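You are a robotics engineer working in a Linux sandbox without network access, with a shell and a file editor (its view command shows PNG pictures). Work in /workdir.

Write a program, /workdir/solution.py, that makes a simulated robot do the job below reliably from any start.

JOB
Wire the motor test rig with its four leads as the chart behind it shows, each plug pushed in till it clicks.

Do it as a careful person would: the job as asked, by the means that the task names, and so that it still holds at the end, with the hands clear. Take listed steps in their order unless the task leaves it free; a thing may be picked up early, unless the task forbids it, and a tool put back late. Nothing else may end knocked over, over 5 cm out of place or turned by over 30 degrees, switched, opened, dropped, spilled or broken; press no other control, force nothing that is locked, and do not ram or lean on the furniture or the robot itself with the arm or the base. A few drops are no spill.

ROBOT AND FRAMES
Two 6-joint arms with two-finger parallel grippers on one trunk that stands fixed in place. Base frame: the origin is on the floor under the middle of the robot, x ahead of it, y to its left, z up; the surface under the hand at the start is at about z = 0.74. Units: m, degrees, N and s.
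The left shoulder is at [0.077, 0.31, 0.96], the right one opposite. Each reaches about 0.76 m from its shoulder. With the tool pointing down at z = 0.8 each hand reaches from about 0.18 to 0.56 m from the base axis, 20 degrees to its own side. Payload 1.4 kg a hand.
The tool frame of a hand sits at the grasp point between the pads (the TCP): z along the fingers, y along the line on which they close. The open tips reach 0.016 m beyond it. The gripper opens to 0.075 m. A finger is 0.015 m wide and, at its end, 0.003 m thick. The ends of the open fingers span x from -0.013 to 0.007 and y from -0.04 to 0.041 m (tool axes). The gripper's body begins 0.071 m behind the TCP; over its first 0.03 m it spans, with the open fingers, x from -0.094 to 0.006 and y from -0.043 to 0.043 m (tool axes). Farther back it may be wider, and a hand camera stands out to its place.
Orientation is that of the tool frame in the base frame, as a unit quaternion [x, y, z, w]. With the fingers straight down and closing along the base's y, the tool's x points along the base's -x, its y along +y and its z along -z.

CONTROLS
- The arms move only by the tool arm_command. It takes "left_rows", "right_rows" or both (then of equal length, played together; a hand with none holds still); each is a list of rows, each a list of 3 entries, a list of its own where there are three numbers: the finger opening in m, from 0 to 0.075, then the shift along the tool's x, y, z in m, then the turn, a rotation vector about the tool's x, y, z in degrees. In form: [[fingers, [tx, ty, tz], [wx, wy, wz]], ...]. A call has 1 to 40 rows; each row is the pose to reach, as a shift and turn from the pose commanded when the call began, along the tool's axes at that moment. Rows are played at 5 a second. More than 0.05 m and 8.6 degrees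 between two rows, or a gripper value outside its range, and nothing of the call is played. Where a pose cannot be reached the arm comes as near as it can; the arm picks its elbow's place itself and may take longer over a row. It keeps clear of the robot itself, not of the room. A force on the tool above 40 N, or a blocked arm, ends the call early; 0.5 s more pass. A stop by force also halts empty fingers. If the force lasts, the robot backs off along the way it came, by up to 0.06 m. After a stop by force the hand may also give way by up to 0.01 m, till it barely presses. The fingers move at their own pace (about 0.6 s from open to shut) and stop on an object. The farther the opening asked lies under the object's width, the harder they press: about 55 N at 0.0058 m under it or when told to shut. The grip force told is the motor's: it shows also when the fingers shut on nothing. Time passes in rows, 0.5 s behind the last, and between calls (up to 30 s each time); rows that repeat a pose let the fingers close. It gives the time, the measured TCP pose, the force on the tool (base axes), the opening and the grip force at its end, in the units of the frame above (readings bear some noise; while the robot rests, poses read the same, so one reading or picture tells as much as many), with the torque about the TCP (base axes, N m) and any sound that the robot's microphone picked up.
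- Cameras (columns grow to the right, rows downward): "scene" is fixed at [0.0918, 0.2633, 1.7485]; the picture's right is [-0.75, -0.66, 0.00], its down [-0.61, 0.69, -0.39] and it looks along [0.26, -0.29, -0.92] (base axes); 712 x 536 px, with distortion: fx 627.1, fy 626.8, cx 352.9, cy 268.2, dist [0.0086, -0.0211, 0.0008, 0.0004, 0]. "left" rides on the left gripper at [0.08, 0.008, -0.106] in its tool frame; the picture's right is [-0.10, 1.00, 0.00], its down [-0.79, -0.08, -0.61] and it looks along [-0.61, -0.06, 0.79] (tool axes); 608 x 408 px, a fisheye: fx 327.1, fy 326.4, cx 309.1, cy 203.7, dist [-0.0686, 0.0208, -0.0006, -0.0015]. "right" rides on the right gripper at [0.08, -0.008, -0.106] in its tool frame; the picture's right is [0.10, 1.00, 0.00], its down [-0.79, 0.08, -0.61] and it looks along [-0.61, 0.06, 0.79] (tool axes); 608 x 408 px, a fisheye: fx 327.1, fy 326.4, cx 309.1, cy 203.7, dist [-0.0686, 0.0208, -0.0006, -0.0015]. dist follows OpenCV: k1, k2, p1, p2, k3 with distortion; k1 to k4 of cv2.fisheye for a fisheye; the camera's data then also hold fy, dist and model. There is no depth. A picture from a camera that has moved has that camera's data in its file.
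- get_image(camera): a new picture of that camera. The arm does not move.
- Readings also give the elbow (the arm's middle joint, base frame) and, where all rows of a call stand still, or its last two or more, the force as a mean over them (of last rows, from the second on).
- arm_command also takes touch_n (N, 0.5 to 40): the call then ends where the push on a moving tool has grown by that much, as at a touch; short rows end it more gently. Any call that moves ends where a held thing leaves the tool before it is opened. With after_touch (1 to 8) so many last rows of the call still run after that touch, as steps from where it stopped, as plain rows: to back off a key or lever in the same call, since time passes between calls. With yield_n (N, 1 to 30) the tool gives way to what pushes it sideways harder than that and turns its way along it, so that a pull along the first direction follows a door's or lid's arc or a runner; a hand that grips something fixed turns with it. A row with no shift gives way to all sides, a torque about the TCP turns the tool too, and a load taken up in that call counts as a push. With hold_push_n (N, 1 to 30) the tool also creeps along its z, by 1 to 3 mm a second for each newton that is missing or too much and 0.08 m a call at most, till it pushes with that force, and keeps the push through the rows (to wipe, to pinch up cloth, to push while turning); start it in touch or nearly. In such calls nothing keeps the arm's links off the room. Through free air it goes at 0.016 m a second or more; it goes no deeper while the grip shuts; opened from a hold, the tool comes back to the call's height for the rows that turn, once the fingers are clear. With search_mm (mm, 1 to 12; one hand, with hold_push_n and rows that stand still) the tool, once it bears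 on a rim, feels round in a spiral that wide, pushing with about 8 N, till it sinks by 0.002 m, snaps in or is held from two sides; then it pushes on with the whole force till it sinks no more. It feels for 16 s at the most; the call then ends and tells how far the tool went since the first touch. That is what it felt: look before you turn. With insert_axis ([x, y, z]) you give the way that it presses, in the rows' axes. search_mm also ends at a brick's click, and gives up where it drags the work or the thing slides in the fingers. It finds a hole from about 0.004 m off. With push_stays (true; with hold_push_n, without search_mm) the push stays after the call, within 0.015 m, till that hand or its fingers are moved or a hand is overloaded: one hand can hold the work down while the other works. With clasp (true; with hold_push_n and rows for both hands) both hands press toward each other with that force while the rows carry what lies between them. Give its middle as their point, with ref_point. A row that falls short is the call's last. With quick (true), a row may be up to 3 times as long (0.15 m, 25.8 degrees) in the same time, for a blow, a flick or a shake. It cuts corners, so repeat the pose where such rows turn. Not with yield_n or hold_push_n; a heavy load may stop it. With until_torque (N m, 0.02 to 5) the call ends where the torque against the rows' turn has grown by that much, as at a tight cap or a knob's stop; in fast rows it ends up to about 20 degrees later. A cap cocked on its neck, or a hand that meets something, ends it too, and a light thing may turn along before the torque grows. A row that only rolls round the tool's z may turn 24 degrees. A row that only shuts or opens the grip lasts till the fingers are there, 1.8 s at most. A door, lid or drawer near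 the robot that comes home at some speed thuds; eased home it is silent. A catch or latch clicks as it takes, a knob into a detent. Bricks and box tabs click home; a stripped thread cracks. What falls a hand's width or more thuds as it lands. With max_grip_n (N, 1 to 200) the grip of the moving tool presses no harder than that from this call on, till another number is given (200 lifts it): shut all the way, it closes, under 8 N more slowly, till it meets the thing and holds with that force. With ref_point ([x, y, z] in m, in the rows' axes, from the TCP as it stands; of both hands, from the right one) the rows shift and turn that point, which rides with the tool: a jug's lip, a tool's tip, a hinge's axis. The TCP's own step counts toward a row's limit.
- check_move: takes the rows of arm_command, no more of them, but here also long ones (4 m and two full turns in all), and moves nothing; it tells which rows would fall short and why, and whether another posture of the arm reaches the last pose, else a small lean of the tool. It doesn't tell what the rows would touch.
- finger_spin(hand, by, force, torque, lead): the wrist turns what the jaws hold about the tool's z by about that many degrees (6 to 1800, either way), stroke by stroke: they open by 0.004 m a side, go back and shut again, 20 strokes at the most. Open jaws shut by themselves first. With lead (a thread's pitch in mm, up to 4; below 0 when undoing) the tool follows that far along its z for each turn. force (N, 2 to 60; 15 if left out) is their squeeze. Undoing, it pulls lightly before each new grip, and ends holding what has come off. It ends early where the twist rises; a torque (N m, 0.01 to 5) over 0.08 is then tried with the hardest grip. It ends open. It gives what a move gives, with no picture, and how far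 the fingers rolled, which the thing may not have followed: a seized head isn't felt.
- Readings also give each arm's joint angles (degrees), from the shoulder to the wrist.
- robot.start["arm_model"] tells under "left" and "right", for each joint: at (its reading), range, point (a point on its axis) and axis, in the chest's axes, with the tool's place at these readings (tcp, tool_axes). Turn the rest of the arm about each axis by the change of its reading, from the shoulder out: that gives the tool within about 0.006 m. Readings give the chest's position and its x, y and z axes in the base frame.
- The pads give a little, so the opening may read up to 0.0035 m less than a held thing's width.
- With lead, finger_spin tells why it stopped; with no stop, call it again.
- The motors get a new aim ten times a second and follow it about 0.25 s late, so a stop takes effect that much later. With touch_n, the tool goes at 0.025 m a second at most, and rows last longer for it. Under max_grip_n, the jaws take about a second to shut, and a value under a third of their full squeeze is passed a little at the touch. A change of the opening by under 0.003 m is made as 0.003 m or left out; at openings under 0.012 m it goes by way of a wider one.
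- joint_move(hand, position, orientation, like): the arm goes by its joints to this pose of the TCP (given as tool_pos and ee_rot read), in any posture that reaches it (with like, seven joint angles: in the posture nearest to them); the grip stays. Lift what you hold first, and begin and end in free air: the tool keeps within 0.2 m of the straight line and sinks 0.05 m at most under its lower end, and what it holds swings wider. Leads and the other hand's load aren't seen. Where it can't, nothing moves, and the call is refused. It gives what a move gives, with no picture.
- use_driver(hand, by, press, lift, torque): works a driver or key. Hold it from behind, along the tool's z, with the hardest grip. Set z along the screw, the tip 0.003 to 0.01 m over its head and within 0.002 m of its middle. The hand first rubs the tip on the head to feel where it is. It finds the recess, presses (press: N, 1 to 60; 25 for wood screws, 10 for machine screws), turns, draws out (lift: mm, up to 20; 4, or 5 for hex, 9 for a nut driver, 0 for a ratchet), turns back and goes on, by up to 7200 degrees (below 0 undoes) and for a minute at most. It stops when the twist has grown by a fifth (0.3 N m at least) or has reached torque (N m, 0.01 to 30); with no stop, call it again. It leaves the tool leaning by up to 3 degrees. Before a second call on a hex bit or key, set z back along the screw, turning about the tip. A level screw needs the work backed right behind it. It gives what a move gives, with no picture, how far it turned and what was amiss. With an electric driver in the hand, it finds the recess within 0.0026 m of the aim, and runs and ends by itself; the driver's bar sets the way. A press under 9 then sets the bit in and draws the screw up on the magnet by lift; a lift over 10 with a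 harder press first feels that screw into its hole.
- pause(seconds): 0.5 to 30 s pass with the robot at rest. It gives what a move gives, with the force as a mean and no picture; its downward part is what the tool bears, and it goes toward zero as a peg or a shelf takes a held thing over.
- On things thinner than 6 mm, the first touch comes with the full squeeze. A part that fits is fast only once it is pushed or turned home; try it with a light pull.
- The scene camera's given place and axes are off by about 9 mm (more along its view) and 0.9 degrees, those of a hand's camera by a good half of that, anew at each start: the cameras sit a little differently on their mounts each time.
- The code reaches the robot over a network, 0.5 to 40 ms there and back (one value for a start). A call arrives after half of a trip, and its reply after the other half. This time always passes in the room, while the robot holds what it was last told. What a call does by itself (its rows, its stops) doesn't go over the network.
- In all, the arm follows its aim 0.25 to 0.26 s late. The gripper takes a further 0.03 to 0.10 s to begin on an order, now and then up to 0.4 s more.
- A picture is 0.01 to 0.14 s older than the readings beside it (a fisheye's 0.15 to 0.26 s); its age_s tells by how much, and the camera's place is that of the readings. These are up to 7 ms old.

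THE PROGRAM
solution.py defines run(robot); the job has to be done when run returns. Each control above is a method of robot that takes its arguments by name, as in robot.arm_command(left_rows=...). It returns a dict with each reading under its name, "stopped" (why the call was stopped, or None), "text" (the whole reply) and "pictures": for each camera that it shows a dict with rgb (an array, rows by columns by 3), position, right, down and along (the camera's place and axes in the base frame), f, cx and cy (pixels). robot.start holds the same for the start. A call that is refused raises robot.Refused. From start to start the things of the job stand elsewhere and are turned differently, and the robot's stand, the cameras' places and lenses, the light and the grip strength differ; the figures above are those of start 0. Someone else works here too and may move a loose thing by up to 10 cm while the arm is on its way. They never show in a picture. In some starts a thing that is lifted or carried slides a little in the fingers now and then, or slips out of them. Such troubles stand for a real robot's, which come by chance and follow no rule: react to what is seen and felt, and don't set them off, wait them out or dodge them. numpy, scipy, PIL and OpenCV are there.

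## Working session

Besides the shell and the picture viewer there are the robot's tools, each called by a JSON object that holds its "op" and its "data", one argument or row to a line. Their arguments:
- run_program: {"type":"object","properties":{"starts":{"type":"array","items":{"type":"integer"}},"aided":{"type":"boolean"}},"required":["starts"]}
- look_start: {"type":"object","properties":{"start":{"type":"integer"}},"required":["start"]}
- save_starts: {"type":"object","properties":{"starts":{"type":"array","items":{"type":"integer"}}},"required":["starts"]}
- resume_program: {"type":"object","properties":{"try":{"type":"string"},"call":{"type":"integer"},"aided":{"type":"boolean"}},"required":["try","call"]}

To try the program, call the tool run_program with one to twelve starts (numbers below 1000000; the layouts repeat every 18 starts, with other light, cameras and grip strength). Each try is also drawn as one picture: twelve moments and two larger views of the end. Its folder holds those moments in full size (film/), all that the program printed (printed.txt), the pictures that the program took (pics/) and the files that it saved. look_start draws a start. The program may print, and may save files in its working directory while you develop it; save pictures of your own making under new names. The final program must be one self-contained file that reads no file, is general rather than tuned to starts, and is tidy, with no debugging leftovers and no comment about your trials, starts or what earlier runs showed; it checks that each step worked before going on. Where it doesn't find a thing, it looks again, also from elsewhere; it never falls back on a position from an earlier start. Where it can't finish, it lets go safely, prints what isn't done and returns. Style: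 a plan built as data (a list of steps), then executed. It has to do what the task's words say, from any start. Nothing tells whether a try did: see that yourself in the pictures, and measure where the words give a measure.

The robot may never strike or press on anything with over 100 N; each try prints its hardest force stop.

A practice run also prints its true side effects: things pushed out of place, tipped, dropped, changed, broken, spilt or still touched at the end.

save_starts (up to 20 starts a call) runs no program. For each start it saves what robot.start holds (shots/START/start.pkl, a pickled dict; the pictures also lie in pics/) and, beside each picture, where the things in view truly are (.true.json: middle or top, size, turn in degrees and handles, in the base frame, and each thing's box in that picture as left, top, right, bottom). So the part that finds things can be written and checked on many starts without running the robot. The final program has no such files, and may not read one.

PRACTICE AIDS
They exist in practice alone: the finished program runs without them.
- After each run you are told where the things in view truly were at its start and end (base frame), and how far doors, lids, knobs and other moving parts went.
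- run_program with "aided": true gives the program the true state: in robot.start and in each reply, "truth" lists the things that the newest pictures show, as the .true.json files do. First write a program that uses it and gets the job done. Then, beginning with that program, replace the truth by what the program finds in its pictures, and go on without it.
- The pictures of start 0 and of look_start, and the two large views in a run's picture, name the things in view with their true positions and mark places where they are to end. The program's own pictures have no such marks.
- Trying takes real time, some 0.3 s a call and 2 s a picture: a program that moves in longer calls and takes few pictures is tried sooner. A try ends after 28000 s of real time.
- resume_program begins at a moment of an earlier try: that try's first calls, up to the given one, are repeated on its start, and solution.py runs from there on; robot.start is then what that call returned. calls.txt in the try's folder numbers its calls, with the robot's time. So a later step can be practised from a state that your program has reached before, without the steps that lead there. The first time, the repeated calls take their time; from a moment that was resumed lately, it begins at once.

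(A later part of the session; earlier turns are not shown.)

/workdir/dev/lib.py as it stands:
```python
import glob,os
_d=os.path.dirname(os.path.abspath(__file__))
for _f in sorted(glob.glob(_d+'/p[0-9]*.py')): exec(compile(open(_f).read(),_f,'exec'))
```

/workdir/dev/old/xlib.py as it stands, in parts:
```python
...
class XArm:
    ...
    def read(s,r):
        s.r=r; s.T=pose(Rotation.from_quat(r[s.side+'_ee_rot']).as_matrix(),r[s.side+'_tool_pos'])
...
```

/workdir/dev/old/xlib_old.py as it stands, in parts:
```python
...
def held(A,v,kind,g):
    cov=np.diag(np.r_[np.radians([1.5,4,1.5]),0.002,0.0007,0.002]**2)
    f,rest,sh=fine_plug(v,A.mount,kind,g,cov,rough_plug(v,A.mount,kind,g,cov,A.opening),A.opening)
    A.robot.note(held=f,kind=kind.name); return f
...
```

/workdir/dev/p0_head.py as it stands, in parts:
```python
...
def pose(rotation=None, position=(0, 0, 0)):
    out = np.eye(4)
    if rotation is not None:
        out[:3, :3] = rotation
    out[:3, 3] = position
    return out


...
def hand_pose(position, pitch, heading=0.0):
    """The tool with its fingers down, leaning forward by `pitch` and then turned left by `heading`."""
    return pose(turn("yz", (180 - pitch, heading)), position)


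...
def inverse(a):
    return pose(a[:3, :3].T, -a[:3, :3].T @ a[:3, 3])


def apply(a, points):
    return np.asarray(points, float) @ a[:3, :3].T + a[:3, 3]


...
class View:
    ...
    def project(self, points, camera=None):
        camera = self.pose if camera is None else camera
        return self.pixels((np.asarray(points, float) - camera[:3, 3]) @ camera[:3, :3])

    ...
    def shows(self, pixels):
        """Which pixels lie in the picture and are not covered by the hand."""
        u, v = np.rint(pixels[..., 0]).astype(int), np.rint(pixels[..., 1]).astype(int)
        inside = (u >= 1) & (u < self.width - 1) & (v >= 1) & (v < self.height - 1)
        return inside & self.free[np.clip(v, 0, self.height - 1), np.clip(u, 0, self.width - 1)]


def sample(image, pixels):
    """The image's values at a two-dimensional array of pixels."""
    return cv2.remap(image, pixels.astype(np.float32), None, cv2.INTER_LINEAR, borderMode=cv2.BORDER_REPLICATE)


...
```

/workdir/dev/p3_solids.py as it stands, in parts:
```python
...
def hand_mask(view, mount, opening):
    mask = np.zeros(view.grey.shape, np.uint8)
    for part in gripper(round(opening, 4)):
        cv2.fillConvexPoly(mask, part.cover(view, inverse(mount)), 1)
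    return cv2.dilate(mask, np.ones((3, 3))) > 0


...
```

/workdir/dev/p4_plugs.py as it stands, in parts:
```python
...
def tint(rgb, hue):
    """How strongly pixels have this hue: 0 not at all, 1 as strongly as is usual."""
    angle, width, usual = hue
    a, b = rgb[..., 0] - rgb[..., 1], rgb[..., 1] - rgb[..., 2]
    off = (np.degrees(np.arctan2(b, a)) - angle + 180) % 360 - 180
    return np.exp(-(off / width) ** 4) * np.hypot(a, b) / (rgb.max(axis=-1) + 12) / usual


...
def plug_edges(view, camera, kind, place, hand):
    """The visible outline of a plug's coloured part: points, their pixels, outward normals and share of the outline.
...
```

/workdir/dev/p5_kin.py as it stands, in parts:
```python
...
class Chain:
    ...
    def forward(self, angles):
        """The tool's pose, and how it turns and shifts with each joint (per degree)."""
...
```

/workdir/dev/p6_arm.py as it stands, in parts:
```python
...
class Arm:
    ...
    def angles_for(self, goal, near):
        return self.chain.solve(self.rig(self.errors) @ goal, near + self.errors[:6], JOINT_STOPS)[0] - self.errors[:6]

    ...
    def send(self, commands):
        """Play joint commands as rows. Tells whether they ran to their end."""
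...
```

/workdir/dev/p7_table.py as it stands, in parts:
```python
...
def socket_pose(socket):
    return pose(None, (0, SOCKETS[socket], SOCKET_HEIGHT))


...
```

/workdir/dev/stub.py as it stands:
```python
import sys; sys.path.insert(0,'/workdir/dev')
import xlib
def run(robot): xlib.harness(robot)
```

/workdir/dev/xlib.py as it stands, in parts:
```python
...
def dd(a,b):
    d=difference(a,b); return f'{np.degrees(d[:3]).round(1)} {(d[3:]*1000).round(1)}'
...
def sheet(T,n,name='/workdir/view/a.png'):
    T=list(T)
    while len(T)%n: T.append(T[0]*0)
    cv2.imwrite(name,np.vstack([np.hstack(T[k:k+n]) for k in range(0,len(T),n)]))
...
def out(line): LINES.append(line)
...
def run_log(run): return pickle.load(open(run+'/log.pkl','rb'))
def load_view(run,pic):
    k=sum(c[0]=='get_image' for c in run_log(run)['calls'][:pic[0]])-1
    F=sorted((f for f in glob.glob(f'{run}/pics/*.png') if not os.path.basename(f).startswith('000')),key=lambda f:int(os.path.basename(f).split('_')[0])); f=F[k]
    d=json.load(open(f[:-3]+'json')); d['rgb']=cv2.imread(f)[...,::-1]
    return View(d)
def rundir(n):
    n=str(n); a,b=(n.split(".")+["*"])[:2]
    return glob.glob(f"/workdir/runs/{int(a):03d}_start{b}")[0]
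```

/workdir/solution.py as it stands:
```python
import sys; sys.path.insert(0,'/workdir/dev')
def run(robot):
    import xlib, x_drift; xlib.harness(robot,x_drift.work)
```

{"op": "run_program", "data": {
  "starts": [6]
}}

```text
start 6: the program ran to its end; ended at 77 s after 41 calls; force stops 0; side effects: none; picture: runs/020_start6/film.png
truly, at the start (base frame, m): red lead middle [0.317, 0.033, 0.743]; red lead plug middle [0.421, 0.064, 0.745], turned -89.0 degrees; red lead plug middle [0.422, 0.006, 0.745], turned -89.0 degrees; red lead middle [0.315, -0.234, 0.743]; red lead plug middle [0.422, -0.217, 0.745], turned -96.0 degrees; red lead plug middle [0.416, -0.275, 0.745], turned -96.0 degrees; blue lead middle [0.292, -0.096, 0.743]; blue lead plug middle [0.402, -0.08, 0.746], turned -97.0 degrees; blue lead plug middle [0.395, -0.138, 0.746], turned -97.0 degrees; black lead middle [0.296, 0.121, 0.743]; black lead plug middle [0.383, 0.187, 0.745], turned -69.0 degrees; black lead plug middle [0.404, 0.133, 0.745], turned -68.0 degrees; arm board middle [0.397, -0.425, 0.748], turned -90.0 degrees; orange motor arm middle [0.3, -0.423, 0.771], turned -88.0 degrees; blue motor arm middle [0.365, -0.423, 0.771], turned -89.0 degrees; orange motor arm middle [0.429, -0.423, 0.771], turned -91.0 degrees
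truly, at the end (base frame, m): red lead middle [0.317, 0.033, 0.743]; red lead plug middle [0.421, 0.064, 0.745], turned -89.0 degrees; red lead plug middle [0.422, 0.006, 0.745], turned -89.0 degrees; red lead middle [0.315, -0.234, 0.743]; red lead plug middle [0.422, -0.217, 0.745], turned -96.0 degrees; red lead plug middle [0.416, -0.275, 0.745], turned -96.0 degrees; blue lead middle [0.292, -0.096, 0.743]; blue lead plug middle [0.402, -0.08, 0.746], turned -97.0 degrees; blue lead plug middle [0.395, -0.138, 0.746], turned -97.0 degrees; black lead middle [0.296, 0.121, 0.743]; black lead plug middle [0.383, 0.187, 0.745], turned -69.0 degrees; black lead plug middle [0.404, 0.133, 0.745], turned -68.0 degrees; blue motor arm middle [0.365, -0.423, 0.771], turned -89.0 degrees; orange motor arm middle [0.3, -0.423, 0.771], turned -88.0 degrees; orange motor arm middle [0.429, -0.423, 0.771], turned -91.0 degrees; arm board middle [0.397, -0.425, 0.748], turned -90.0 degrees
  13.9]
mid  3 [ 0.384 -0.206  0.978] [-16.26   1.71 -12.01  13.99  -4.99 -14.57] [-6.5  6.2 -1.9] [ 33.6 -85.5  37.5]
park 4 [ 0.352 -0.478  1.042] [  7.02  13.57 -27.97   8.34  12.55   7.39] [-13.9  -0.8  -1. ] [ 72.3 -28.3  52.3]
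far  5 [0.501 0.004 0.857] [ -8.03  10.29  -7.32  -1.66   3.39 -14.11] [-11.8  -0.3   1.5] [ 70.6 -56.4 -43.4]
mid  6 [ 0.422 -0.165  0.917] [ -8.84  14.04  -9.07  -2.95   4.71 -14.2 ] [-13.2   0.7  -0.1] [ 71.5 -44.6 -22.6]
park 7 [ 0.352 -0.48   1.042] [  6.62  13.91 -28.39   8.59  11.99   6.35] [-13.3  -0.7  -0.3] [ 72.3 -30.   51.8]
far  8 [ 0.497 -0.     0.855] [ -8.22   9.76  -6.3   -1.37   2.72 -15.23] [-12.6   0.8   2.6] [ 66.9 -60.5 -45. ]
mid  9 [ 0.426 -0.169  0.919] [ -9.83  14.44  -9.99  -2.52   4.33 -15.1 ] [-13.4   0.9  -0.1] [ 76.  -49.1 -20.8]
park 10 [ 0.358 -0.484  1.046] [  7.2   14.4  -29.73   7.96  14.04   7.68] [-15.8  -1.5  -1.4] [ 78.3 -33.9  55.9]
jm 11 [ 0.276 -0.45   0.992] [ 0.32  1.05 -1.05  1.98  1.62  1.38] [-0.5  2.5 -1. ] [-4.5 -0.1  1.5]
time: 31.7
left_tool_pos: [0.259, 0.0824, 1.0172]
left_ee_rot: [0.008, 1.0, 0.003, -0.001]
left_ft_force: [-0.4, -0.2, 0.7]
left_wrist_torque: [0.04, 0.04, 0.03]
left_opening: 0.075
left_gripper_force: 0.0
left_joint angles: [42.0, 12.8, 0.0, 81.8, 85.7, 90.2, 41.2]
left_elbow: [0.1179, 0.2468, 1.21
far  12 [ 0.452 -0.041  0.913] [-11.25  -6.19   4.97   6.    -5.51 -11.97] [-6.5  7.4  0.9] [  21.8 -100.7   13.2]
mid  13 [ 0.381 -0.203  0.978] [-15.81   1.14 -11.53  14.    -5.03 -14.  ] [-6.1  6.1 -1.9] [ 30.7 -83.3  37.8]
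park 14 [ 0.357 -0.477  1.042] [  7.65  14.23 -28.91   8.38  12.85   7.86] [-14.2  -1.   -0.9] [ 77.1 -26.8  52.5]
jm 15 [ 0.276 -0.45   0.991] [ 0.39  1.18 -1.14  2.11  1.57  1.45] [-0.3  2.6 -1. ] [-4.3  0.4  1.4]
far  16 [ 0.452 -0.039  0.911] [-11.11  -5.73   4.76   5.86  -5.37 -11.84] [-6.6  7.4  0.9] [ 22.3 -99.3  10.9]
mid  17 [ 0.383 -0.207  0.976] [-16.63   1.19 -11.18  13.34  -5.51 -14.74] [-6.   6.1 -1.8] [ 32.7 -86.7  36.2]
park 18 [ 0.354 -0.479  1.042] [  7.02  13.93 -28.33   8.28  12.67   7.38] [-14.   -0.8  -1. ] [ 73.8 -29.3  51.8]
far  39 [ 0.496 -0.002  0.86 ] [ -8.39   9.02  -6.11  -0.82   2.56 -15.11] [-12.4   0.9   2.4] [ 66.2 -62.5 -40.3]
mid  40 [ 0.422 -0.169  0.921] [ -9.55  13.61  -9.56  -2.08   4.34 -14.93] [-13.4   0.9   0. ] [ 72.4 -48.9 -18.6]
park 41 [ 0.364 -0.476  1.047] [  8.58  14.53 -30.26   8.08  14.1    8.79] [-15.9  -2.1  -1.1] [ 83.7 -26.4  57.1]
seen in:0 calls 41 t 77 cpu 0 setbacks 0 dabs 0 snaps 0
```

```bash
cd /workdir; cat > dev/x_drift.py <<'E'
from xlib import *
def work(robot):
    arm=Arm(robot,'right'); R=robot; left=Arm(robot,'left')
    def P(r): return pose(Rotation.from_quat(r['right_ee_rot']).as_matrix(),r['right_tool_pos'])
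    def show(tag): out(f"{tag} {R.n} {np.round(R.last['right_tool_pos'],3)} {(arm.angles-arm.command).round(2)} {dd(P(R.last),arm.chain.forward(arm.command)[0])} {[l for l in R.last['text'].splitlines() if not l.startswith(('left','right','time','chest'))]}")
    park=arm.angles_for(inverse(arm.rig(arm.errors))@hand_pose((0.28,-0.45,0.99),0),arm.angles)
    far=arm.angles_for(hand_pose((-0.07,0.08,0.16),38),park); mid=arm.angles_for(hand_pose((-0.15,-0.1,0.2),38),park)
    def cycle():
        arm.send([far]*4); show('far ')
        arm.send([mid]*4); show('mid ')
        arm.send([park]*4); show('park')
    def anchor():
        C=arm.chain.forward(arm.command)[0]
        r=robot.joint_move(hand='right',position=C[:3,3].tolist(),orientation=Rotation.from_matrix(C[:3,:3]).as_quat().tolist(),like=R.last['right_joint angles']); arm.read(r); show('jm')
    arm.send([park]*4); show('park'); arm.send([far]*4); show('far '); out(str(list(R.last))); anchor() if 0 else 0
    arm.command=arm.angles; arm.send([park]*4); anchor()
    left.send([left.angles_for(inverse(left.rig(left.errors))@hand_pose((0.28,0.45,0.99),0),left.angles)]*3)
    for k in range(3): cycle()
    for k in range(20): arm.send([park+0.5*(k%2)]*2)
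    cycle(); arm.send([far]*4); anchor(); anchor(); arm.send([mid]*4); anchor()
E
```

```text
(no output)
```

{"op": "run_program", "data": {
  "starts": [6]
}}

```text
start 6: the program ran to its end; ended at 84 s after 42 calls; force stops 0; side effects: none; picture: runs/021_start6/film.png
truly, at the start (base frame, m): red lead middle [0.317, 0.033, 0.743]; red lead plug middle [0.421, 0.064, 0.745], turned -89.0 degrees; red lead plug middle [0.422, 0.006, 0.745], turned -89.0 degrees; red lead middle [0.315, -0.234, 0.743]; red lead plug middle [0.422, -0.217, 0.745], turned -96.0 degrees; red lead plug middle [0.416, -0.275, 0.745], turned -96.0 degrees; blue lead middle [0.292, -0.096, 0.743]; blue lead plug middle [0.402, -0.08, 0.746], turned -97.0 degrees; blue lead plug middle [0.395, -0.138, 0.746], turned -97.0 degrees; black lead middle [0.296, 0.121, 0.743]; black lead plug middle [0.383, 0.187, 0.745], turned -69.0 degrees; black lead plug middle [0.404, 0.133, 0.745], turned -68.0 degrees; arm board middle [0.397, -0.425, 0.748], turned -90.0 degrees; orange motor arm middle [0.3, -0.423, 0.771], turned -88.0 degrees; blue motor arm middle [0.365, -0.423, 0.771], turned -89.0 degrees; orange motor arm middle [0.429, -0.423, 0.771], turned -91.0 degrees
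truly, at the end (base frame, m): red lead middle [0.317, 0.033, 0.743]; red lead plug middle [0.421, 0.064, 0.745], turned -89.0 degrees; red lead plug middle [0.422, 0.006, 0.745], turned -89.0 degrees; red lead middle [0.315, -0.234, 0.743]; red lead plug middle [0.422, -0.217, 0.745], turned -96.0 degrees; red lead plug middle [0.416, -0.275, 0.745], turned -96.0 degrees; blue lead middle [0.292, -0.096, 0.743]; blue lead plug middle [0.402, -0.08, 0.746], turned -97.0 degrees; blue lead plug middle [0.395, -0.138, 0.746], turned -97.0 degrees; black lead middle [0.296, 0.121, 0.743]; black lead plug middle [0.383, 0.187, 0.745], turned -69.0 degrees; black lead plug middle [0.404, 0.133, 0.745], turned -68.0 degrees; arm board middle [0.397, -0.425, 0.748], turned -90.0 degrees; blue motor arm middle [0.365, -0.423, 0.771], turned -89.0 degrees; orange motor arm middle [0.3, -0.423, 0.771], turned -88.0 degrees; orange motor arm middle [0.429, -0.423, 0.771], turned -91.0 degrees
seen in:0 calls 42 t 84 cpu 0 setbacks 0 dabs 0 snaps 0
```

```bash
cd /workdir; cut -c1-420 runs/021_start6/notes.txt
```

```text
park 1 [ 0.286 -0.45   0.985] [ 0.45  1.81 -0.73 -0.52  0.17  1.6 ] [ 0.1  0.6 -1.1] [ 6.2 -0.4 -5.4] []
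far  2 [ 0.454 -0.04   0.913] [-11.28  -5.76   4.35   6.19  -5.13 -11.61] [-6.6  7.2  0.4] [  23.9 -100.5   13.2] []
['stopped', 'text', 'time', 'left_tool_pos', 'left_ee_rot', 'left_ft_force', 'left_wrist_torque', 'left_opening', 'left_gripper_force', 'left_joint angles', 'left_elbow', 'right_tool_pos', 'right_ee_rot', 'right_ft_force', 'right_wrist_torque', 'right_opening', 'right_gripper_force', 'right_joint angles', 'right_elbow', 'right hand out of reach, approached as far as the arm can', "right joints allow a turn about the 
jm 4 [ 0.281 -0.448  0.99 ] [ 0.08 -1.33  1.34 -1.63 -0.38  1.01] [-0.5 -1.6 -0.9] [ 1.4  1.7 -0.5] []
far  6 [0.422 0.055 0.903] [ 0.09 -1.44  1.39  0.86 -0.95 -1.04] [-0.7  1.2  1.3] [-7.7 -4.6  2.6] []
mid  7 [ 0.349 -0.117  0.939] [ 0.69  1.17 -1.17  1.21  0.69  1.12] [-0.5  0.6 -0.5] [-0.6  3.1 -1.1] []
park 8 [ 0.276 -0.45   0.989] [-0.07 -1.05  1.47 -0.86  0.54  0.62] [-0.7 -0.1 -0.7] [-3.5  0.3 -1.4] []
far  9 [0.419 0.057 0.901] [ 0.48 -1.55  1.87  0.7  -0.75 -0.52] [-0.7  1.2  1.2] [-10.7  -3.3   1.2] []
mid  10 [ 0.352 -0.118  0.938] [ 0.23  1.25 -1.09  0.73  0.46  0.78] [-0.4  0.4 -0.6] [ 1.6  2.  -1.5] []
park 11 [ 0.274 -0.452  0.99 ] [-0.59 -1.36  1.38 -0.58  0.74  0.32] [-0.9 -0.1 -0.9] [-6.  -1.9  0.5] []
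far  12 [0.423 0.053 0.902] [-0.25 -1.94  2.25  0.29 -1.3  -1.22] [-0.4  1.3  1.3] [-7.1 -7.1  2.4] []
mid  13 [ 0.347 -0.117  0.941] [ 0.82  0.61 -1.07  1.62  0.64  1.14] [-0.5  0.6 -0.4] [-2.6  2.7  0.7] []
park 14 [ 0.278 -0.452  0.991] [-0.23 -0.47  0.33 -0.35  0.64  0.57] [-0.8 -0.1 -0.8] [-1.6 -2.   0.8] []
far  35 [0.42  0.056 0.904] [ 0.35 -1.76  1.69  0.84 -0.76 -0.59] [-0.5  1.   1.2] [-9.6 -3.8  3.7] []
mid  36 [ 0.35  -0.119  0.938] [ 0.29  0.85 -0.64  0.63  0.66  0.77] [-0.5  0.3 -0.7] [ 0.4  0.7 -1.6] []
park 37 [ 0.274 -0.45   0.989] [-0.4  -1.73  2.18 -1.15  0.53  0.51] [-0.8 -0.3 -0.9] [-6.1  0.  -1.4] []
jm 39 [0.424 0.057 0.904] [ 0.07 -1.57  1.43  0.38 -0.95 -0.84] [-0.2  0.8  1.2] [-6.4 -3.2  4. ] []
jm 40 [0.424 0.057 0.904] [ 0.1  -1.48  1.33  0.41 -0.93 -0.81] [-0.2  0.8  1.2] [-6.4 -2.8  3.8] []
jm 42 [ 0.351 -0.12   0.94 ] [ 0.18  0.73 -0.77  0.8   0.54  0.43] [-0.6  0.3 -0.4] [ 0.6  0.2 -0.5] []
```

```bash
cd /workdir/dev; sed -n 3p ../runs/021_start6/notes.txt | cut -c380-900; cat > t14.py <<'E'
from xlib import *
for run in sys.argv[1:]:
  D=run_log(rundir(run))
  for n,(name,kw,r) in enumerate(D['calls'][:300],1):
    X={k[:50]:str(v)[:70] for k,v in r.items() if not k.startswith(('left_','right_','time','chest','stopped','truth','heard','left joints','right joints'))}
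    if X and name=='arm_command': print(run,n,X)
E
python t14.py 19.6 19.3 19.0 19.4| cut -c1-260 | head -50
```

```text
n', "right joints allow a turn about the tool's z of", 'chest position', 'chest axes', 'pictures']
19.6 30 {'stops so far': '1'}
19.6 32 {'stops so far': '2'}
19.6 34 {'stops so far': '2'}
19.6 35 {'stops so far': '2'}
19.6 36 {'stops so far': '2'}
19.6 38 {'stops so far': '2'}
19.6 40 {'stops so far': '2'}
19.6 41 {'stops so far': '2'}
19.6 42 {'stops so far': '2'}
19.6 43 {'stops so far': '2'}
19.6 45 {'stops so far': '2'}
19.6 47 {'stops so far': '2'}
19.6 48 {'stops so far': '2'}
19.6 50 {'stops so far': '2'}
19.6 51 {'stops so far': '2'}
19.6 52 {'stops so far': '2'}
19.6 54 {'stops so far': '2'}
19.6 56 {'stops so far': '2'}
19.6 58 {'stops so far': '2'}
19.6 60 {'stops so far': '2'}
19.6 62 {'stops so far': '2'}
19.6 63 {'stops so far': '2'}
19.6 64 {'stops so far': '2'}
19.6 65 {'stops so far': '2'}
19.6 67 {'stops so far': '2'}
19.6 69 {'stops so far': '2'}
19.6 70 {'stops so far': '2'}
19.6 72 {'stops so far': '2'}
19.6 74 {'stops so far': '2'}
19.6 75 {'stops so far': '2'}
19.6 76 {'stops so far': '2'}
19.6 78 {'stops so far': '2'}
19.6 80 {'stops so far': '2'}
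19.6 82 {'stops so far': '2'}
19.6 84 {'stops so far': '2'}
19.6 86 {'stops so far': '3'}
19.6 88 {'stops so far': '3'}
19.6 89 {'stops so far': '3'}
19.6 90 {'stops so far': '3'}
19.6 92 {'stops so far': '3'}
19.6 93 {'stops so far': '3'}
19.6 95 {'stops so far': '3'}
19.6 96 {'stops so far': '3'}
19.6 97 {'stops so far': '3'}
19.6 99 {'stops so far': '3'}
19.6 101 {'stops so far': '3'}
19.6 102 {'stops so far': '3'}
19.6 104 {'stops so far': '3'}
19.6 105 {'stops so far': '3'}
19.6 107 {'stops so far': '3'}
```

```bash
cd /workdir/dev; sed -i "s/'right joints'))/'right joints','stops so'))/" t14.py; python t14.py 19.6 19.3 19.0 19.4| cut -c1-260 | head -30; python - <<'E'
from xlib import *
D=run_log(rundir('21.6')); r=D['calls'][1][2]
for k,v in r.items():
    if k.startswith('right ') : print(k,':',v)
E
```

```text
right hand out of reach, approached as far as the arm can : row 14 (row 14: the arm would meet the other arm; short by 0.01 m and 1.0 degrees)
right joints allow a turn about the tool's z of : [80.0, 0.0]
```

```bash
cd /workdir/dev; cp stub.py ../solution.py; cat > t15.py <<'E'
from xlib import *
def seated2(view, kind, home):
    if not view.shows(view.project(apply(home, [(0, 0, 0), (-0.05, -0.012, 0), (-0.05, 0.012, 0)]))).all():
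        return None
    points, _, normals, lengths = plug_edges(view, view.pose, kind, home, None)
    rear = points[:, 0] < -0.012
    colour = cv2.GaussianBlur(tint(view.rgb, kind.hue) * view.rgb.max(axis=-1), (0, 0), 0.7)/np.median(view.grey)
    gaps = np.arange(-0.004, 0.016, 0.001)
    pixels = view.project(apply(home, points[rear] - gaps[:, None, None] * (1, 0, 0)))
    scores = (sample(colour, pixels - 1.5 * normals[rear]) - sample(colour, pixels + 1.5 * normals[rear])) @ lengths[rear] / lengths[rear].sum()
    return gaps[scores.argmax()], scores.max()
K={'SUPPLY OUT':RED,'METER IN':RED,'METER OUT':RED,'DRIVER POWER':RED,'THROTTLE OUT':BLUE,'DRIVER SIGNAL':BLUE,'DRIVER MOTOR':BLACK,'STAND IN':BLACK}
for r in sys.argv[1:]:
    run=rundir(r); D=run_log(run); print(r,' '*4,*[f'{k[-7:]:>9s}' for k in SOCKETS])
    for e in D['log']:
        if e['tag']=='survey' and e['n']<290:
            v=load_view(run,e['pic']); v.pose=e['camera']
            op=next(c[2][e['pic'][1]+'_opening'] for c in D['calls'][e['n']-1::-1] if 'time' in c[2] and 'left_opening' in c[2])
            mount=next(x['mount'] for x in D['log'] if x['tag']=='held' and x['pic'][1]==e['pic'][1])
            v.free&=~hand_mask(v,mount,op)
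            L=[]
            for s in SOCKETS:
                g=seated2(v,K[s],socket_pose(s)); L.append(' '*9 if g is None else f"{'*' if s in e['seated'] else ' '}{g[0]*1000:3.0f} {g[1]:4.2f}")
            print(f"{e['n']:4d} m{e['marks']:2d} ",*L)
E
python t15.py 19.4 19.3 19.6
```

```text
19.4        PLY OUT   TLE OUT   ETER IN   TER OUT    SIGNAL   R POWER   R MOTOR   TAND IN
   3 m12    -3 0.10   -4 0.07   -1 0.07   -2 0.07    0 0.00                       -4 0.00
   6 m17    -3 0.06   15 -0.00   -2 0.08   -2 0.08   -1 0.00   -1 0.08    4 0.00   -4 0.00
  36 m15     0 0.06   -4 0.00             -2 0.08    1 0.00   -1 0.06           * -2 1.07
  64 m14              -4 0.00   -1 0.06   -1 0.08             -1 0.05 * -1 1.17 * -2 1.27
  89 m11  * -4 1.03              0 0.05   -1 0.06              0 0.08 * -1 1.14 * -1 1.22
 112 m13  * -4 1.03           * -4 0.80   -1 0.05              0 0.07 * -1 1.17 * -1 1.22
 138 m16  * -2 1.11 * -3 1.11 * -4 1.07   -2 0.16    1 0.00   -2 0.05 * -4 0.83 * -1 1.00
 167 m12  * -3 1.12 * -2 1.13 * -1 1.08   -2 0.08             -2 0.09 * -1 1.18 * -4 0.92
 169 m 5  * -4 1.00 * -4 0.84 * -4 0.94    6 0.09                               * -4 0.89
 199 m11  * -2 1.11 * -2 1.12 * -2 1.08 * -2 1.12             -1 0.08 * -2 1.14 * -4 0.64
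 229 m11            * -3 0.64 * -4 1.05           * -4 1.38 * -4 1.04 * -1 1.21 * -1 1.38
 232 m 9  * -2 1.14 * -2 1.09 * -1 1.05           * -4 1.17 * -4 1.03 * -4 0.88          
 235 m 9                      * -4 1.11 * -4 1.11 * -4 1.29 * -4 1.04 * -3 1.17 * -2 1.20
 238 m 7  * -4 0.95 * -4 0.92 * -4 0.95                               * -4 0.95 * -4 1.05
 241 m16  * -4 0.96 * -2 0.75 * -4 0.87 * -4 1.09 * -4 1.38 * -3 1.08 * -2 1.26 * -1 1.38
19.3        PLY OUT   TLE OUT   ETER IN   TER OUT    SIGNAL   R POWER   R MOTOR   TAND IN
   3 m15     1 0.01   -4 0.09    3 0.08    2 0.12   15 -0.00    3 0.07    0 0.01          
   6 m12     4 0.08   -4 0.01    4 0.11                        4 0.06   -2 0.01    0 0.00
   9 m 6     9 0.23   -3 0.12    8 0.09                                 -2 0.01    3 -0.00
  12 m 5                                  10 0.10   -4 0.00   10 0.11    6 0.01   15 0.00
  31 m11     0 0.08   12 0.00    0 0.11             -4 0.00    1 0.10   -1 0.00   -4 0.00
  58 m12    -1 0.09   -4 0.05   -1 0.09   -1 0.09   -4 0.00   -1 0.10   -3 0.01 * -1 1.36
  90 m12              -4 0.00   -1 0.08    0 0.10              1 0.08 * -1 1.33 * -1 1.48
 115 m10  * -4 1.09              0 0.08    1 0.10                     * -1 1.30 * -1 1.35
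 144 m12  * -4 1.17   -2 0.01 * -4 0.95    0 0.09   -4 0.00    0 0.09 * -1 1.33 * -1 1.38
 177 m12  * -3 1.05 * -3 0.99 * -2 1.16   -1 0.10              0 0.15 * -2 1.19 * -2 1.00
 213 m12  * -3 1.11 * -3 1.09 * -1 1.12    0 0.09             -1 0.06 * -1 1.18 * -1 0.95
 235 m11  * -2 1.08 * -3 1.05 * -1 1.19    0 0.10             -1 0.11 * -1 1.20 * -4 0.38
 278 m11            * -4 0.64 * -4 1.17           * -4 1.30    1 0.09 * -2 1.43 * -4 0.00
 281 m10  * -2 1.09 * -3 1.08 * -1 1.13 * -3 1.09             -1 0.11 *  0 0.82 * -4 0.00
 284 m11                      * -4 1.18 * -4 1.05 * -4 1.19    8 0.06 * -2 1.23 *  1 0.00
 286 m10  * -4 0.89 * -3 0.70 * -4 1.30           * -4 1.26   -2 0.08 * -2 1.48 * -4 0.00
19.6        PLY OUT   TLE OUT   ETER IN   TER OUT    SIGNAL   R POWER   R MOTOR   TAND IN
   3 m15    -1 0.21   -2 0.04    0 0.15   -1 0.10    1 0.00                       -4 0.01
   6 m17     0 0.07              0 0.13    0 0.10   -4 0.00    1 0.10    6 0.00   -2 0.00
  37 m12     1 0.03    0 0.02              0 0.07   -1 0.00                     * -1 1.07
  66 m16     0 0.12   12 0.00    1 0.07    1 0.08              1 0.09 * -2 1.38 * -2 1.58
  91 m12  * -4 1.15              1 0.09    0 0.06    8 0.00           * -2 1.29 * -2 1.43
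 128 m12  * -3 1.11   -2 0.05                        3 0.00    0 0.04           * -4 0.87
 153 m12  * -4 1.07    1 0.02             -1 0.10   -4 0.00    0 0.05           * -2 0.96
 175 m14  * -3 1.09   -4 0.03             -1 0.10    7 0.00    0 0.02           * -2 0.95
 213 m13  * -3 1.08 * -4 0.96 * -4 1.13             -4 0.00   -1 0.05 * -4 0.76 * -4 0.92
 240 m11  * -4 1.10 * -4 0.94 * -4 1.11    0 0.10 * -4 1.07           * -4 1.25 * -4 0.94
 264 m10  * -3 1.08 * -3 0.91 * -4 1.16 * -4 1.14              0 0.15 * -4 1.16 * -4 0.90
 266 m 5  * -4 1.01 * -4 0.80 * -4 1.07 * -4 1.12                               * -4 0.92
 268 m12  * -3 1.12 * -3 1.00 * -4 1.19 * -4 1.03 * -4 1.01   -3 0.08 * -2 1.24 * -3 1.23
 271 m16  * -4 1.02           * -4 1.33 * -4 1.30 * -4 1.27    1 0.13 * -2 1.48 * -3 1.73
 273 m11            * -4 0.67 * -4 1.14           * -4 1.32    1 0.07 * -3 1.49 * -2 1.59
 276 m 8  * -3 1.09 * -4 0.93 * -4 1.13           * -4 0.91   -1 0.07 * -4 0.94          
 279 m 7  * -4 1.10           * -4 1.36 * -4 1.33 * -4 1.31    9 0.11 * -3 1.40 * -3 1.66
 282 m 6  * -4 0.96 * -4 0.81 * -4 1.03                                         * -1 0.89
```

```bash
cd /workdir/dev; cat > t16.py <<'E'
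from xlib import *
K={'SUPPLY OUT':RED,'METER IN':RED,'METER OUT':RED,'DRIVER POWER':RED,'THROTTLE OUT':BLUE,'DRIVER SIGNAL':BLUE,'DRIVER MOTOR':BLACK,'STAND IN':BLACK}
T=[]
for r,n in (('19.4',241),('19.3',281)):
    run=rundir(r); D=run_log(run); e=next(e for e in D['log'] if e['tag']=='survey' and e['n']==n)
    v=load_view(run,e['pic']); v.pose=e['camera']
    for s in SOCKETS:
        home=socket_pose(s); c=v.project(apply(home,(-0.018,0,0))); z=4
        im=cv2.resize(cv2.getRectSubPix(v.rgb.astype(np.uint8),(50,70),tuple(c)),None,fx=z,fy=z,interpolation=cv2.INTER_CUBIC)
        pts,px,_,_=plug_edges(v,v.pose,K[s],home,None)
        for u in np.rint((px[pts[:,0]<0]-c+(25,35))*z-0.5).astype(int): im[u[1],u[0]]=(255,0,255)
        T.append(np.ascontiguousarray(im[::-1,::-1,::-1]))
sheet(T,8)
E
python t16.py
```

```text
(no output)
```

View /workdir/view/a.png

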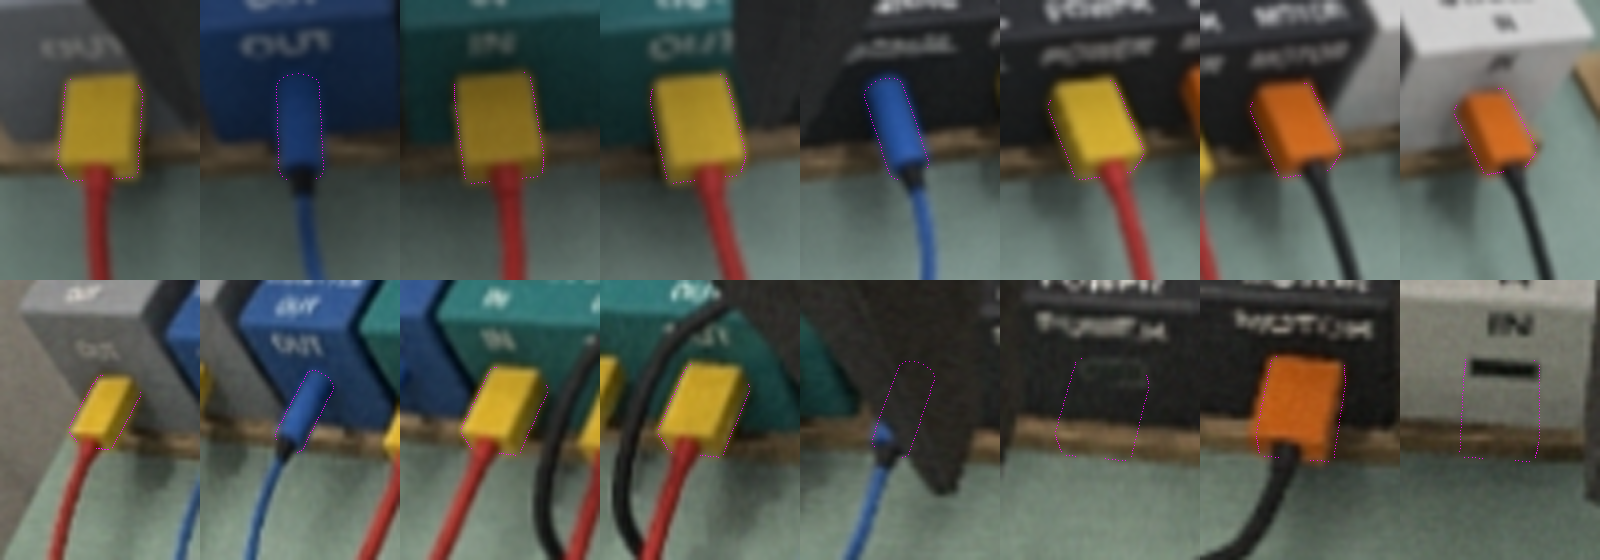

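```bash
cd /workdir/dev; python - <<'E'
s=open('t15.py').read()
a=s.index('def seated2'); b=s.index("K={")
s=s[:a]+'''def seated2(view, kind, home):
    if not view.shows(view.project(apply(home, list(product((0, -0.02, -0.045), (-0.012, 0.012), (0,)))))).all():
        return None
    points, _, normals, lengths = plug_edges(view, view.pose, kind, home, None)
    rear = points[:, 0] < -0.012
    colour = np.minimum(tint(view.rgb, kind.hue) * view.rgb.max(axis=-1) / np.median(view.grey), SAT)
    gaps = np.arange(-0.004, 0.016, 0.001)
    pixels = view.project(apply(home, points[rear] - gaps[:, None, None] * (1, 0, 0)))
    scores = (sample(colour, pixels - 1.5 * normals[rear]) - sample(colour, pixels + 1.5 * normals[rear])) @ lengths[rear] / lengths[rear].sum()
    return gaps[scores.argmax()], scores.max()
SAT=float(sys.argv.pop(1))
'''+s[b:]
s=s.replace("e['n']<290","230<e['n']<290")
open('t15.py','w').write(s)
E
python t15.py 1.0 19.4 19.3 19.6;  python t15.py 0.8 19.4 19.3 19.0
```

```text
19.4        PLY OUT   TLE OUT   ETER IN   TER OUT    SIGNAL   R POWER   R MOTOR   TAND IN
 232 m 9  * -1 0.82 *  0 0.72 *  0 0.72                     *  0 0.63 * -1 0.68          
 235 m 9                      *  0 0.73 *  1 0.68 * -3 0.77 *  1 0.58 *  1 0.76 *  0 0.80
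 238 m 7  * -1 0.63 * -2 0.49 *  1 0.67                               *  0 0.71 *  1 0.81
 241 m16            * -2 0.71 * -4 0.69 *  0 0.70 * -1 0.87 *  0 0.63 * -1 0.79 *  0 0.87
19.3        PLY OUT   TLE OUT   ETER IN   TER OUT    SIGNAL   R POWER   R MOTOR   TAND IN
 235 m11  *  0 0.66 * -1 0.74 *  1 0.69                       -1 0.13 *  0 0.76          
 278 m11            * -3 0.63 *  0 0.70           * -3 0.91    1 0.11 *  0 0.80 * -4 0.00
 281 m10  * -1 0.65 * -1 0.79 *  0 0.71 *  0 0.71             -2 0.12 *  0 0.46 * -4 0.00
 284 m11                      *  0 0.68 * -1 0.65 * -4 0.87    8 0.07 *  0 0.79 *  1 0.00
 286 m10            * -3 0.71 *  1 0.62           * -2 0.95   -2 0.09 *  0 0.83 *  5 0.00
19.6        PLY OUT   TLE OUT   ETER IN   TER OUT    SIGNAL   R POWER   R MOTOR   TAND IN
 240 m11  * -1 0.50 * -2 0.75 * -1 0.60    0 0.10                     * -1 0.62 * -2 0.63
 264 m10  *  0 0.54 * -2 0.73 *  0 0.57 * -4 0.57                     * -1 0.66 * -2 0.58
 266 m 5  * -1 0.53 * -3 0.54 * -1 0.54 * -1 0.61                               *  1 0.60
 268 m12  *  0 0.53 * -2 0.83 * -2 0.57 * -4 0.47 * -2 0.77   -3 0.09           * -1 0.69
 271 m16  * -4 0.61           *  1 0.71 *  1 0.60 * -3 0.93    1 0.15 *  0 0.84 * -1 0.95
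 273 m11            * -4 0.72 * -4 0.70           * -4 0.90    1 0.08 * -1 0.78 * -1 0.86
 276 m 8  *  1 0.61 * -2 0.73 *  0 0.57                       -1 0.07 * -1 0.64          
 279 m 7                                *  1 0.68 * -4 0.91    9 0.13 *  0 0.83 *  0 0.88
 282 m 6  * -4 0.47 * -3 0.54 * -4 0.53                                         *  1 0.57
19.4        PLY OUT   TLE OUT   ETER IN   TER OUT    SIGNAL   R POWER   R MOTOR   TAND IN
 232 m 9  * -1 0.64 *  0 0.57 *  0 0.56                     *  1 0.48 *  0 0.54          
 235 m 9                      *  0 0.58 *  1 0.52 * -3 0.57 *  1 0.42 *  1 0.59 *  1 0.61
 238 m 7  *  1 0.47 * -1 0.37 *  2 0.55                               *  0 0.60 *  2 0.68
 241 m16            * -1 0.55 *  0 0.55 *  1 0.54 * -1 0.70 *  1 0.48 *  0 0.61 *  1 0.68
19.3        PLY OUT   TLE OUT   ETER IN   TER OUT    SIGNAL   R POWER   R MOTOR   TAND IN
 235 m11  *  0 0.48 *  0 0.60 *  2 0.53                       -1 0.13 *  0 0.59          
 278 m11            * -2 0.51 *  0 0.52           * -2 0.72    1 0.11 *  0 0.62 * -4 0.00
 281 m10  * -1 0.46 *  0 0.64 *  0 0.54 *  0 0.56             -2 0.12 *  0 0.39 * -4 0.00
 284 m11                      *  1 0.52 * -4 0.49 * -3 0.68    8 0.07 *  1 0.61 *  1 0.00
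 286 m10            * -2 0.60 *  1 0.47           * -1 0.76   -2 0.09 *  0 0.64 *  5 0.00
19.0        PLY OUT   TLE OUT   ETER IN   TER OUT    SIGNAL   R POWER   R MOTOR   TAND IN
 239 m11  * -2 0.48 * -1 0.57 *  1 0.49 *  1 0.46                     *  1 0.47 *  0 0.42
 272 m12            * -1 0.46 *  1 0.51           * -1 0.67 *  1 0.35 *  1 0.55 *  0 0.67
 275 m11  *  0 0.44 * -1 0.59 *  1 0.43                     *  2 0.43 *  1 0.40          
 278 m 7                                * -4 0.38 * -2 0.58 *  2 0.32 *  3 0.52 *  1 0.61
 281 m 6  *  0 0.39 * -2 0.33 *  1 0.42                                         *  3 0.41
 284 m14            *  0 0.51 *  0 0.47 *  1 0.45           *  1 0.39 *  0 0.54 *  0 0.65
```

```bash
cd /workdir/dev; grep -h " grip " ../runs/019_start*/notes.txt | awk -F= '$2<0.0095{printf "%s ", $2}'; echo; python show.py 19.0 "[201,207]" full; cp ../view/a.png ../view/b.png; python show.py 19.6 "[138,144]" full; python - <<'E'
import cv2,numpy as np
cv2.imwrite('/workdir/view/a.png',np.vstack([cv2.imread('/workdir/view/b.png'),cv2.imread('/workdir/view/a.png')]))
E
sed -n '/^128 /,/^153 /p' ../runs/019_start6/notes.txt | cut -c1-170;  sed -n '/^198 /,/^211 /p' ../runs/019_start0/notes.txt | cut -c1-170
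```

```text
0.0063 0.003 0.0042 0.0045 0.0054 0.0027 0.0072 
128 survey m12 pow(-53,-196,-8) sig(-84,-115,-2) sig(-73,-68,0) pow(-59,-255,-8)
128 grasp signal lead left at(-73,-68,0) H38/-24 op32 as0 enNone c0.10 socket=THROTTLE OUT
131 lying m9 moved[-0.6 -1.2  0. ] [ 0.8  0.5 -0.4] tool[ 3.3  3.2 -0.9] [-12.7  12.4  52.5] T[ 1.   0.5 -0.9] -1 90 sh0.92
135 lying m10 moved[ 4.5 -0.1  0.5] [-0.2 -0.   0.3] tool[ 0.2  0.4 -0.6] [-1.8  1.7 11.7] T[ 0.8  0.4 -0.6] -0 90 sh0.79
137 lying m9 moved[-2.3 -0.5 -0.1] [ 0.7 -0.  -0.2] tool[-1.7 -0.4 -0.2] [  6.1 -11.1  11.2] T[ 1.6  0.3 -1. ] -0 90 sh0.76
140 lying m6 moved[-1.4  0.1  0.1] [ 0.2 -0.1 -0. ] tool[ 0.4  0.4 -0.1] [-2.8  3.9 -0.4] T[ 1.7  0.2 -0.9] 0 90 sh0.56
141 grip opening=0.0102
144 held m22 share=0.327 moved[-0.1  6.1  0.7] [-0.7  0.3 -3.7] T[ 2.4  0.5 -3.9] 0 88
144 setback why=the plug doesn't sit well in the fingers
153 survey m12 pow(-53,-196,-8) sig(-77,-87,-20) sig(-82,-60,12) pow(-59,-254,-8)
198 survey m10 pow(-83,-198,-7) pow(-91,-256,-8)
198 grasp power lead right at(-83,-198,-7) H32/-23 op41 as0 en12 c0.74 socket=METER OUT
200 lying m14 moved[3.  7.7 2. ] [1.  5.5 0.8] tool[-1.  -3.3 -2.1] [-5.5 -7.7 64.3] T[3.5 5.2 3.3] 2 90 sh0.49
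207 lying m12 moved[-0.  0. -0.] [0.  0.1 0.1] tool[ 0.7 -0.1  0.6] [ 0.8  4.2 14.7] T[3.5 5.4 3.4] 2 90 sh0.21
207 setback why=the plug isn't where it was seen
211 survey m11 pow(-82,-195,-5) pow(-90,-256,-8)
```

View /workdir/view/a.png

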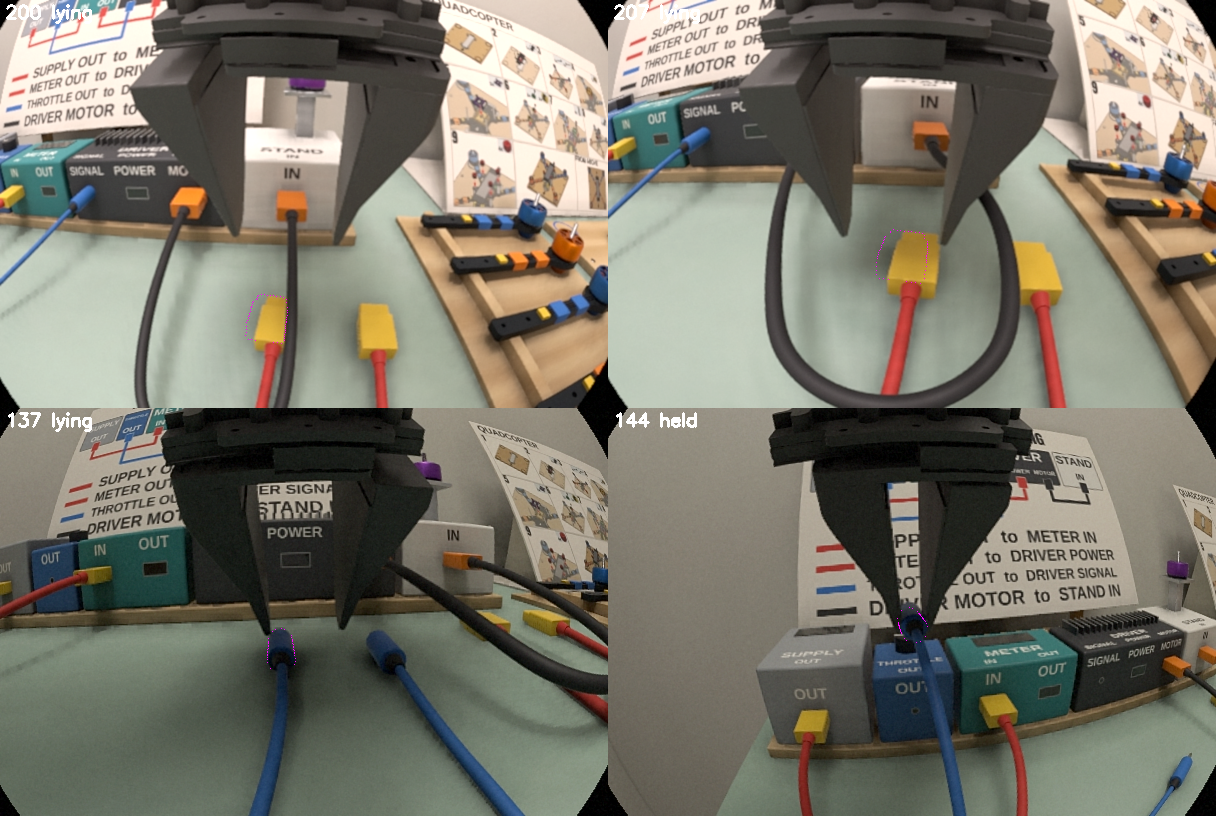

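```bash
cd /workdir/dev; cat held.py | head -20; grep -h " held " ../runs/019_start*/notes.txt | wc -l; python - <<'E'
from xlib import *
L=[]
for r in ('19.0','19.3','19.4','19.6'):
    for e in run_log(rundir(r))['log']:
        if e['tag']=='held' and e['kind']=='blue': L.append(f"{r}:{e['n']}"); print(r,e['n'],round(e['share'],2),dd(*e['moved']))
import os; os.system('python held.py '+' '.join(L[:16]))
E
```

```text
# zoomed pictures of held plugs: run:call ...
from xlib import *
T=[]
for a in sys.argv[1:]:
    r,n=a.split(':'); run=rundir(r); D=run_log(run)
    e=min([e for e in D['log'] if 'camera' in e and 'place' in e],key=lambda e:abs(e['n']-int(n))); v=load_view(run,e['pic']); v.pose=e['camera']; k=KIND[e['kind']]; p=e['place']; z=4
    im=cv2.resize((255*(v.rgb/230).clip(0,1)**0.7).astype(np.uint8),None,fx=z,fy=z,interpolation=cv2.INTER_CUBIC)
    pts=plug_edges(v,v.pose,k,p,e.get('hand'))[0]
    for u in np.rint((v.project(apply(p,pts))+0.5)*z-0.5).astype(int): cv2.circle(im,tuple(u),1,(0,255,255),-1)
    c=(v.project(apply(p,[-0.012,0,0]))+0.5)*z; im=np.ascontiguousarray(cv2.getRectSubPix(im,(400,400),tuple(c))[::-1,::-1,::-1]); cv2.putText(im,a,(5,18),0,0.6,(255,255,255),2); T.append(im)
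sheet(T,min(4,len(T)))
37
19.0 152 0.85 [0.  1.9 0. ] [-0.2  0.1 -0.5]
19.0 183 0.95 [-0.   0.2  0. ] [-0.1 -0.1  0.6]
19.3 156 0.91 [ 0.   1.6 -0. ] [-0.1  0.1 -0.1]
19.3 196 0.93 [ 0.   1.5 -0.1] [-0.3 -0.  -0.3]
19.4 123 0.88 [-0.   0.5  0.7] [-0.1  0.1  0.1]
19.4 150 0.88 [ 0.   0.7 -0.2] [-0.1 -0.   0.1]
19.6 144 0.33 [-0.1  6.1  0.7] [-0.7  0.3 -3.7]
19.6 192 0.88 [0.1 3.6 0.5] [-0.1  0.  -0.1]
19.6 227 0.84 [-0.  -0.3 -0.4] [-0.  -0.   0.2]
```

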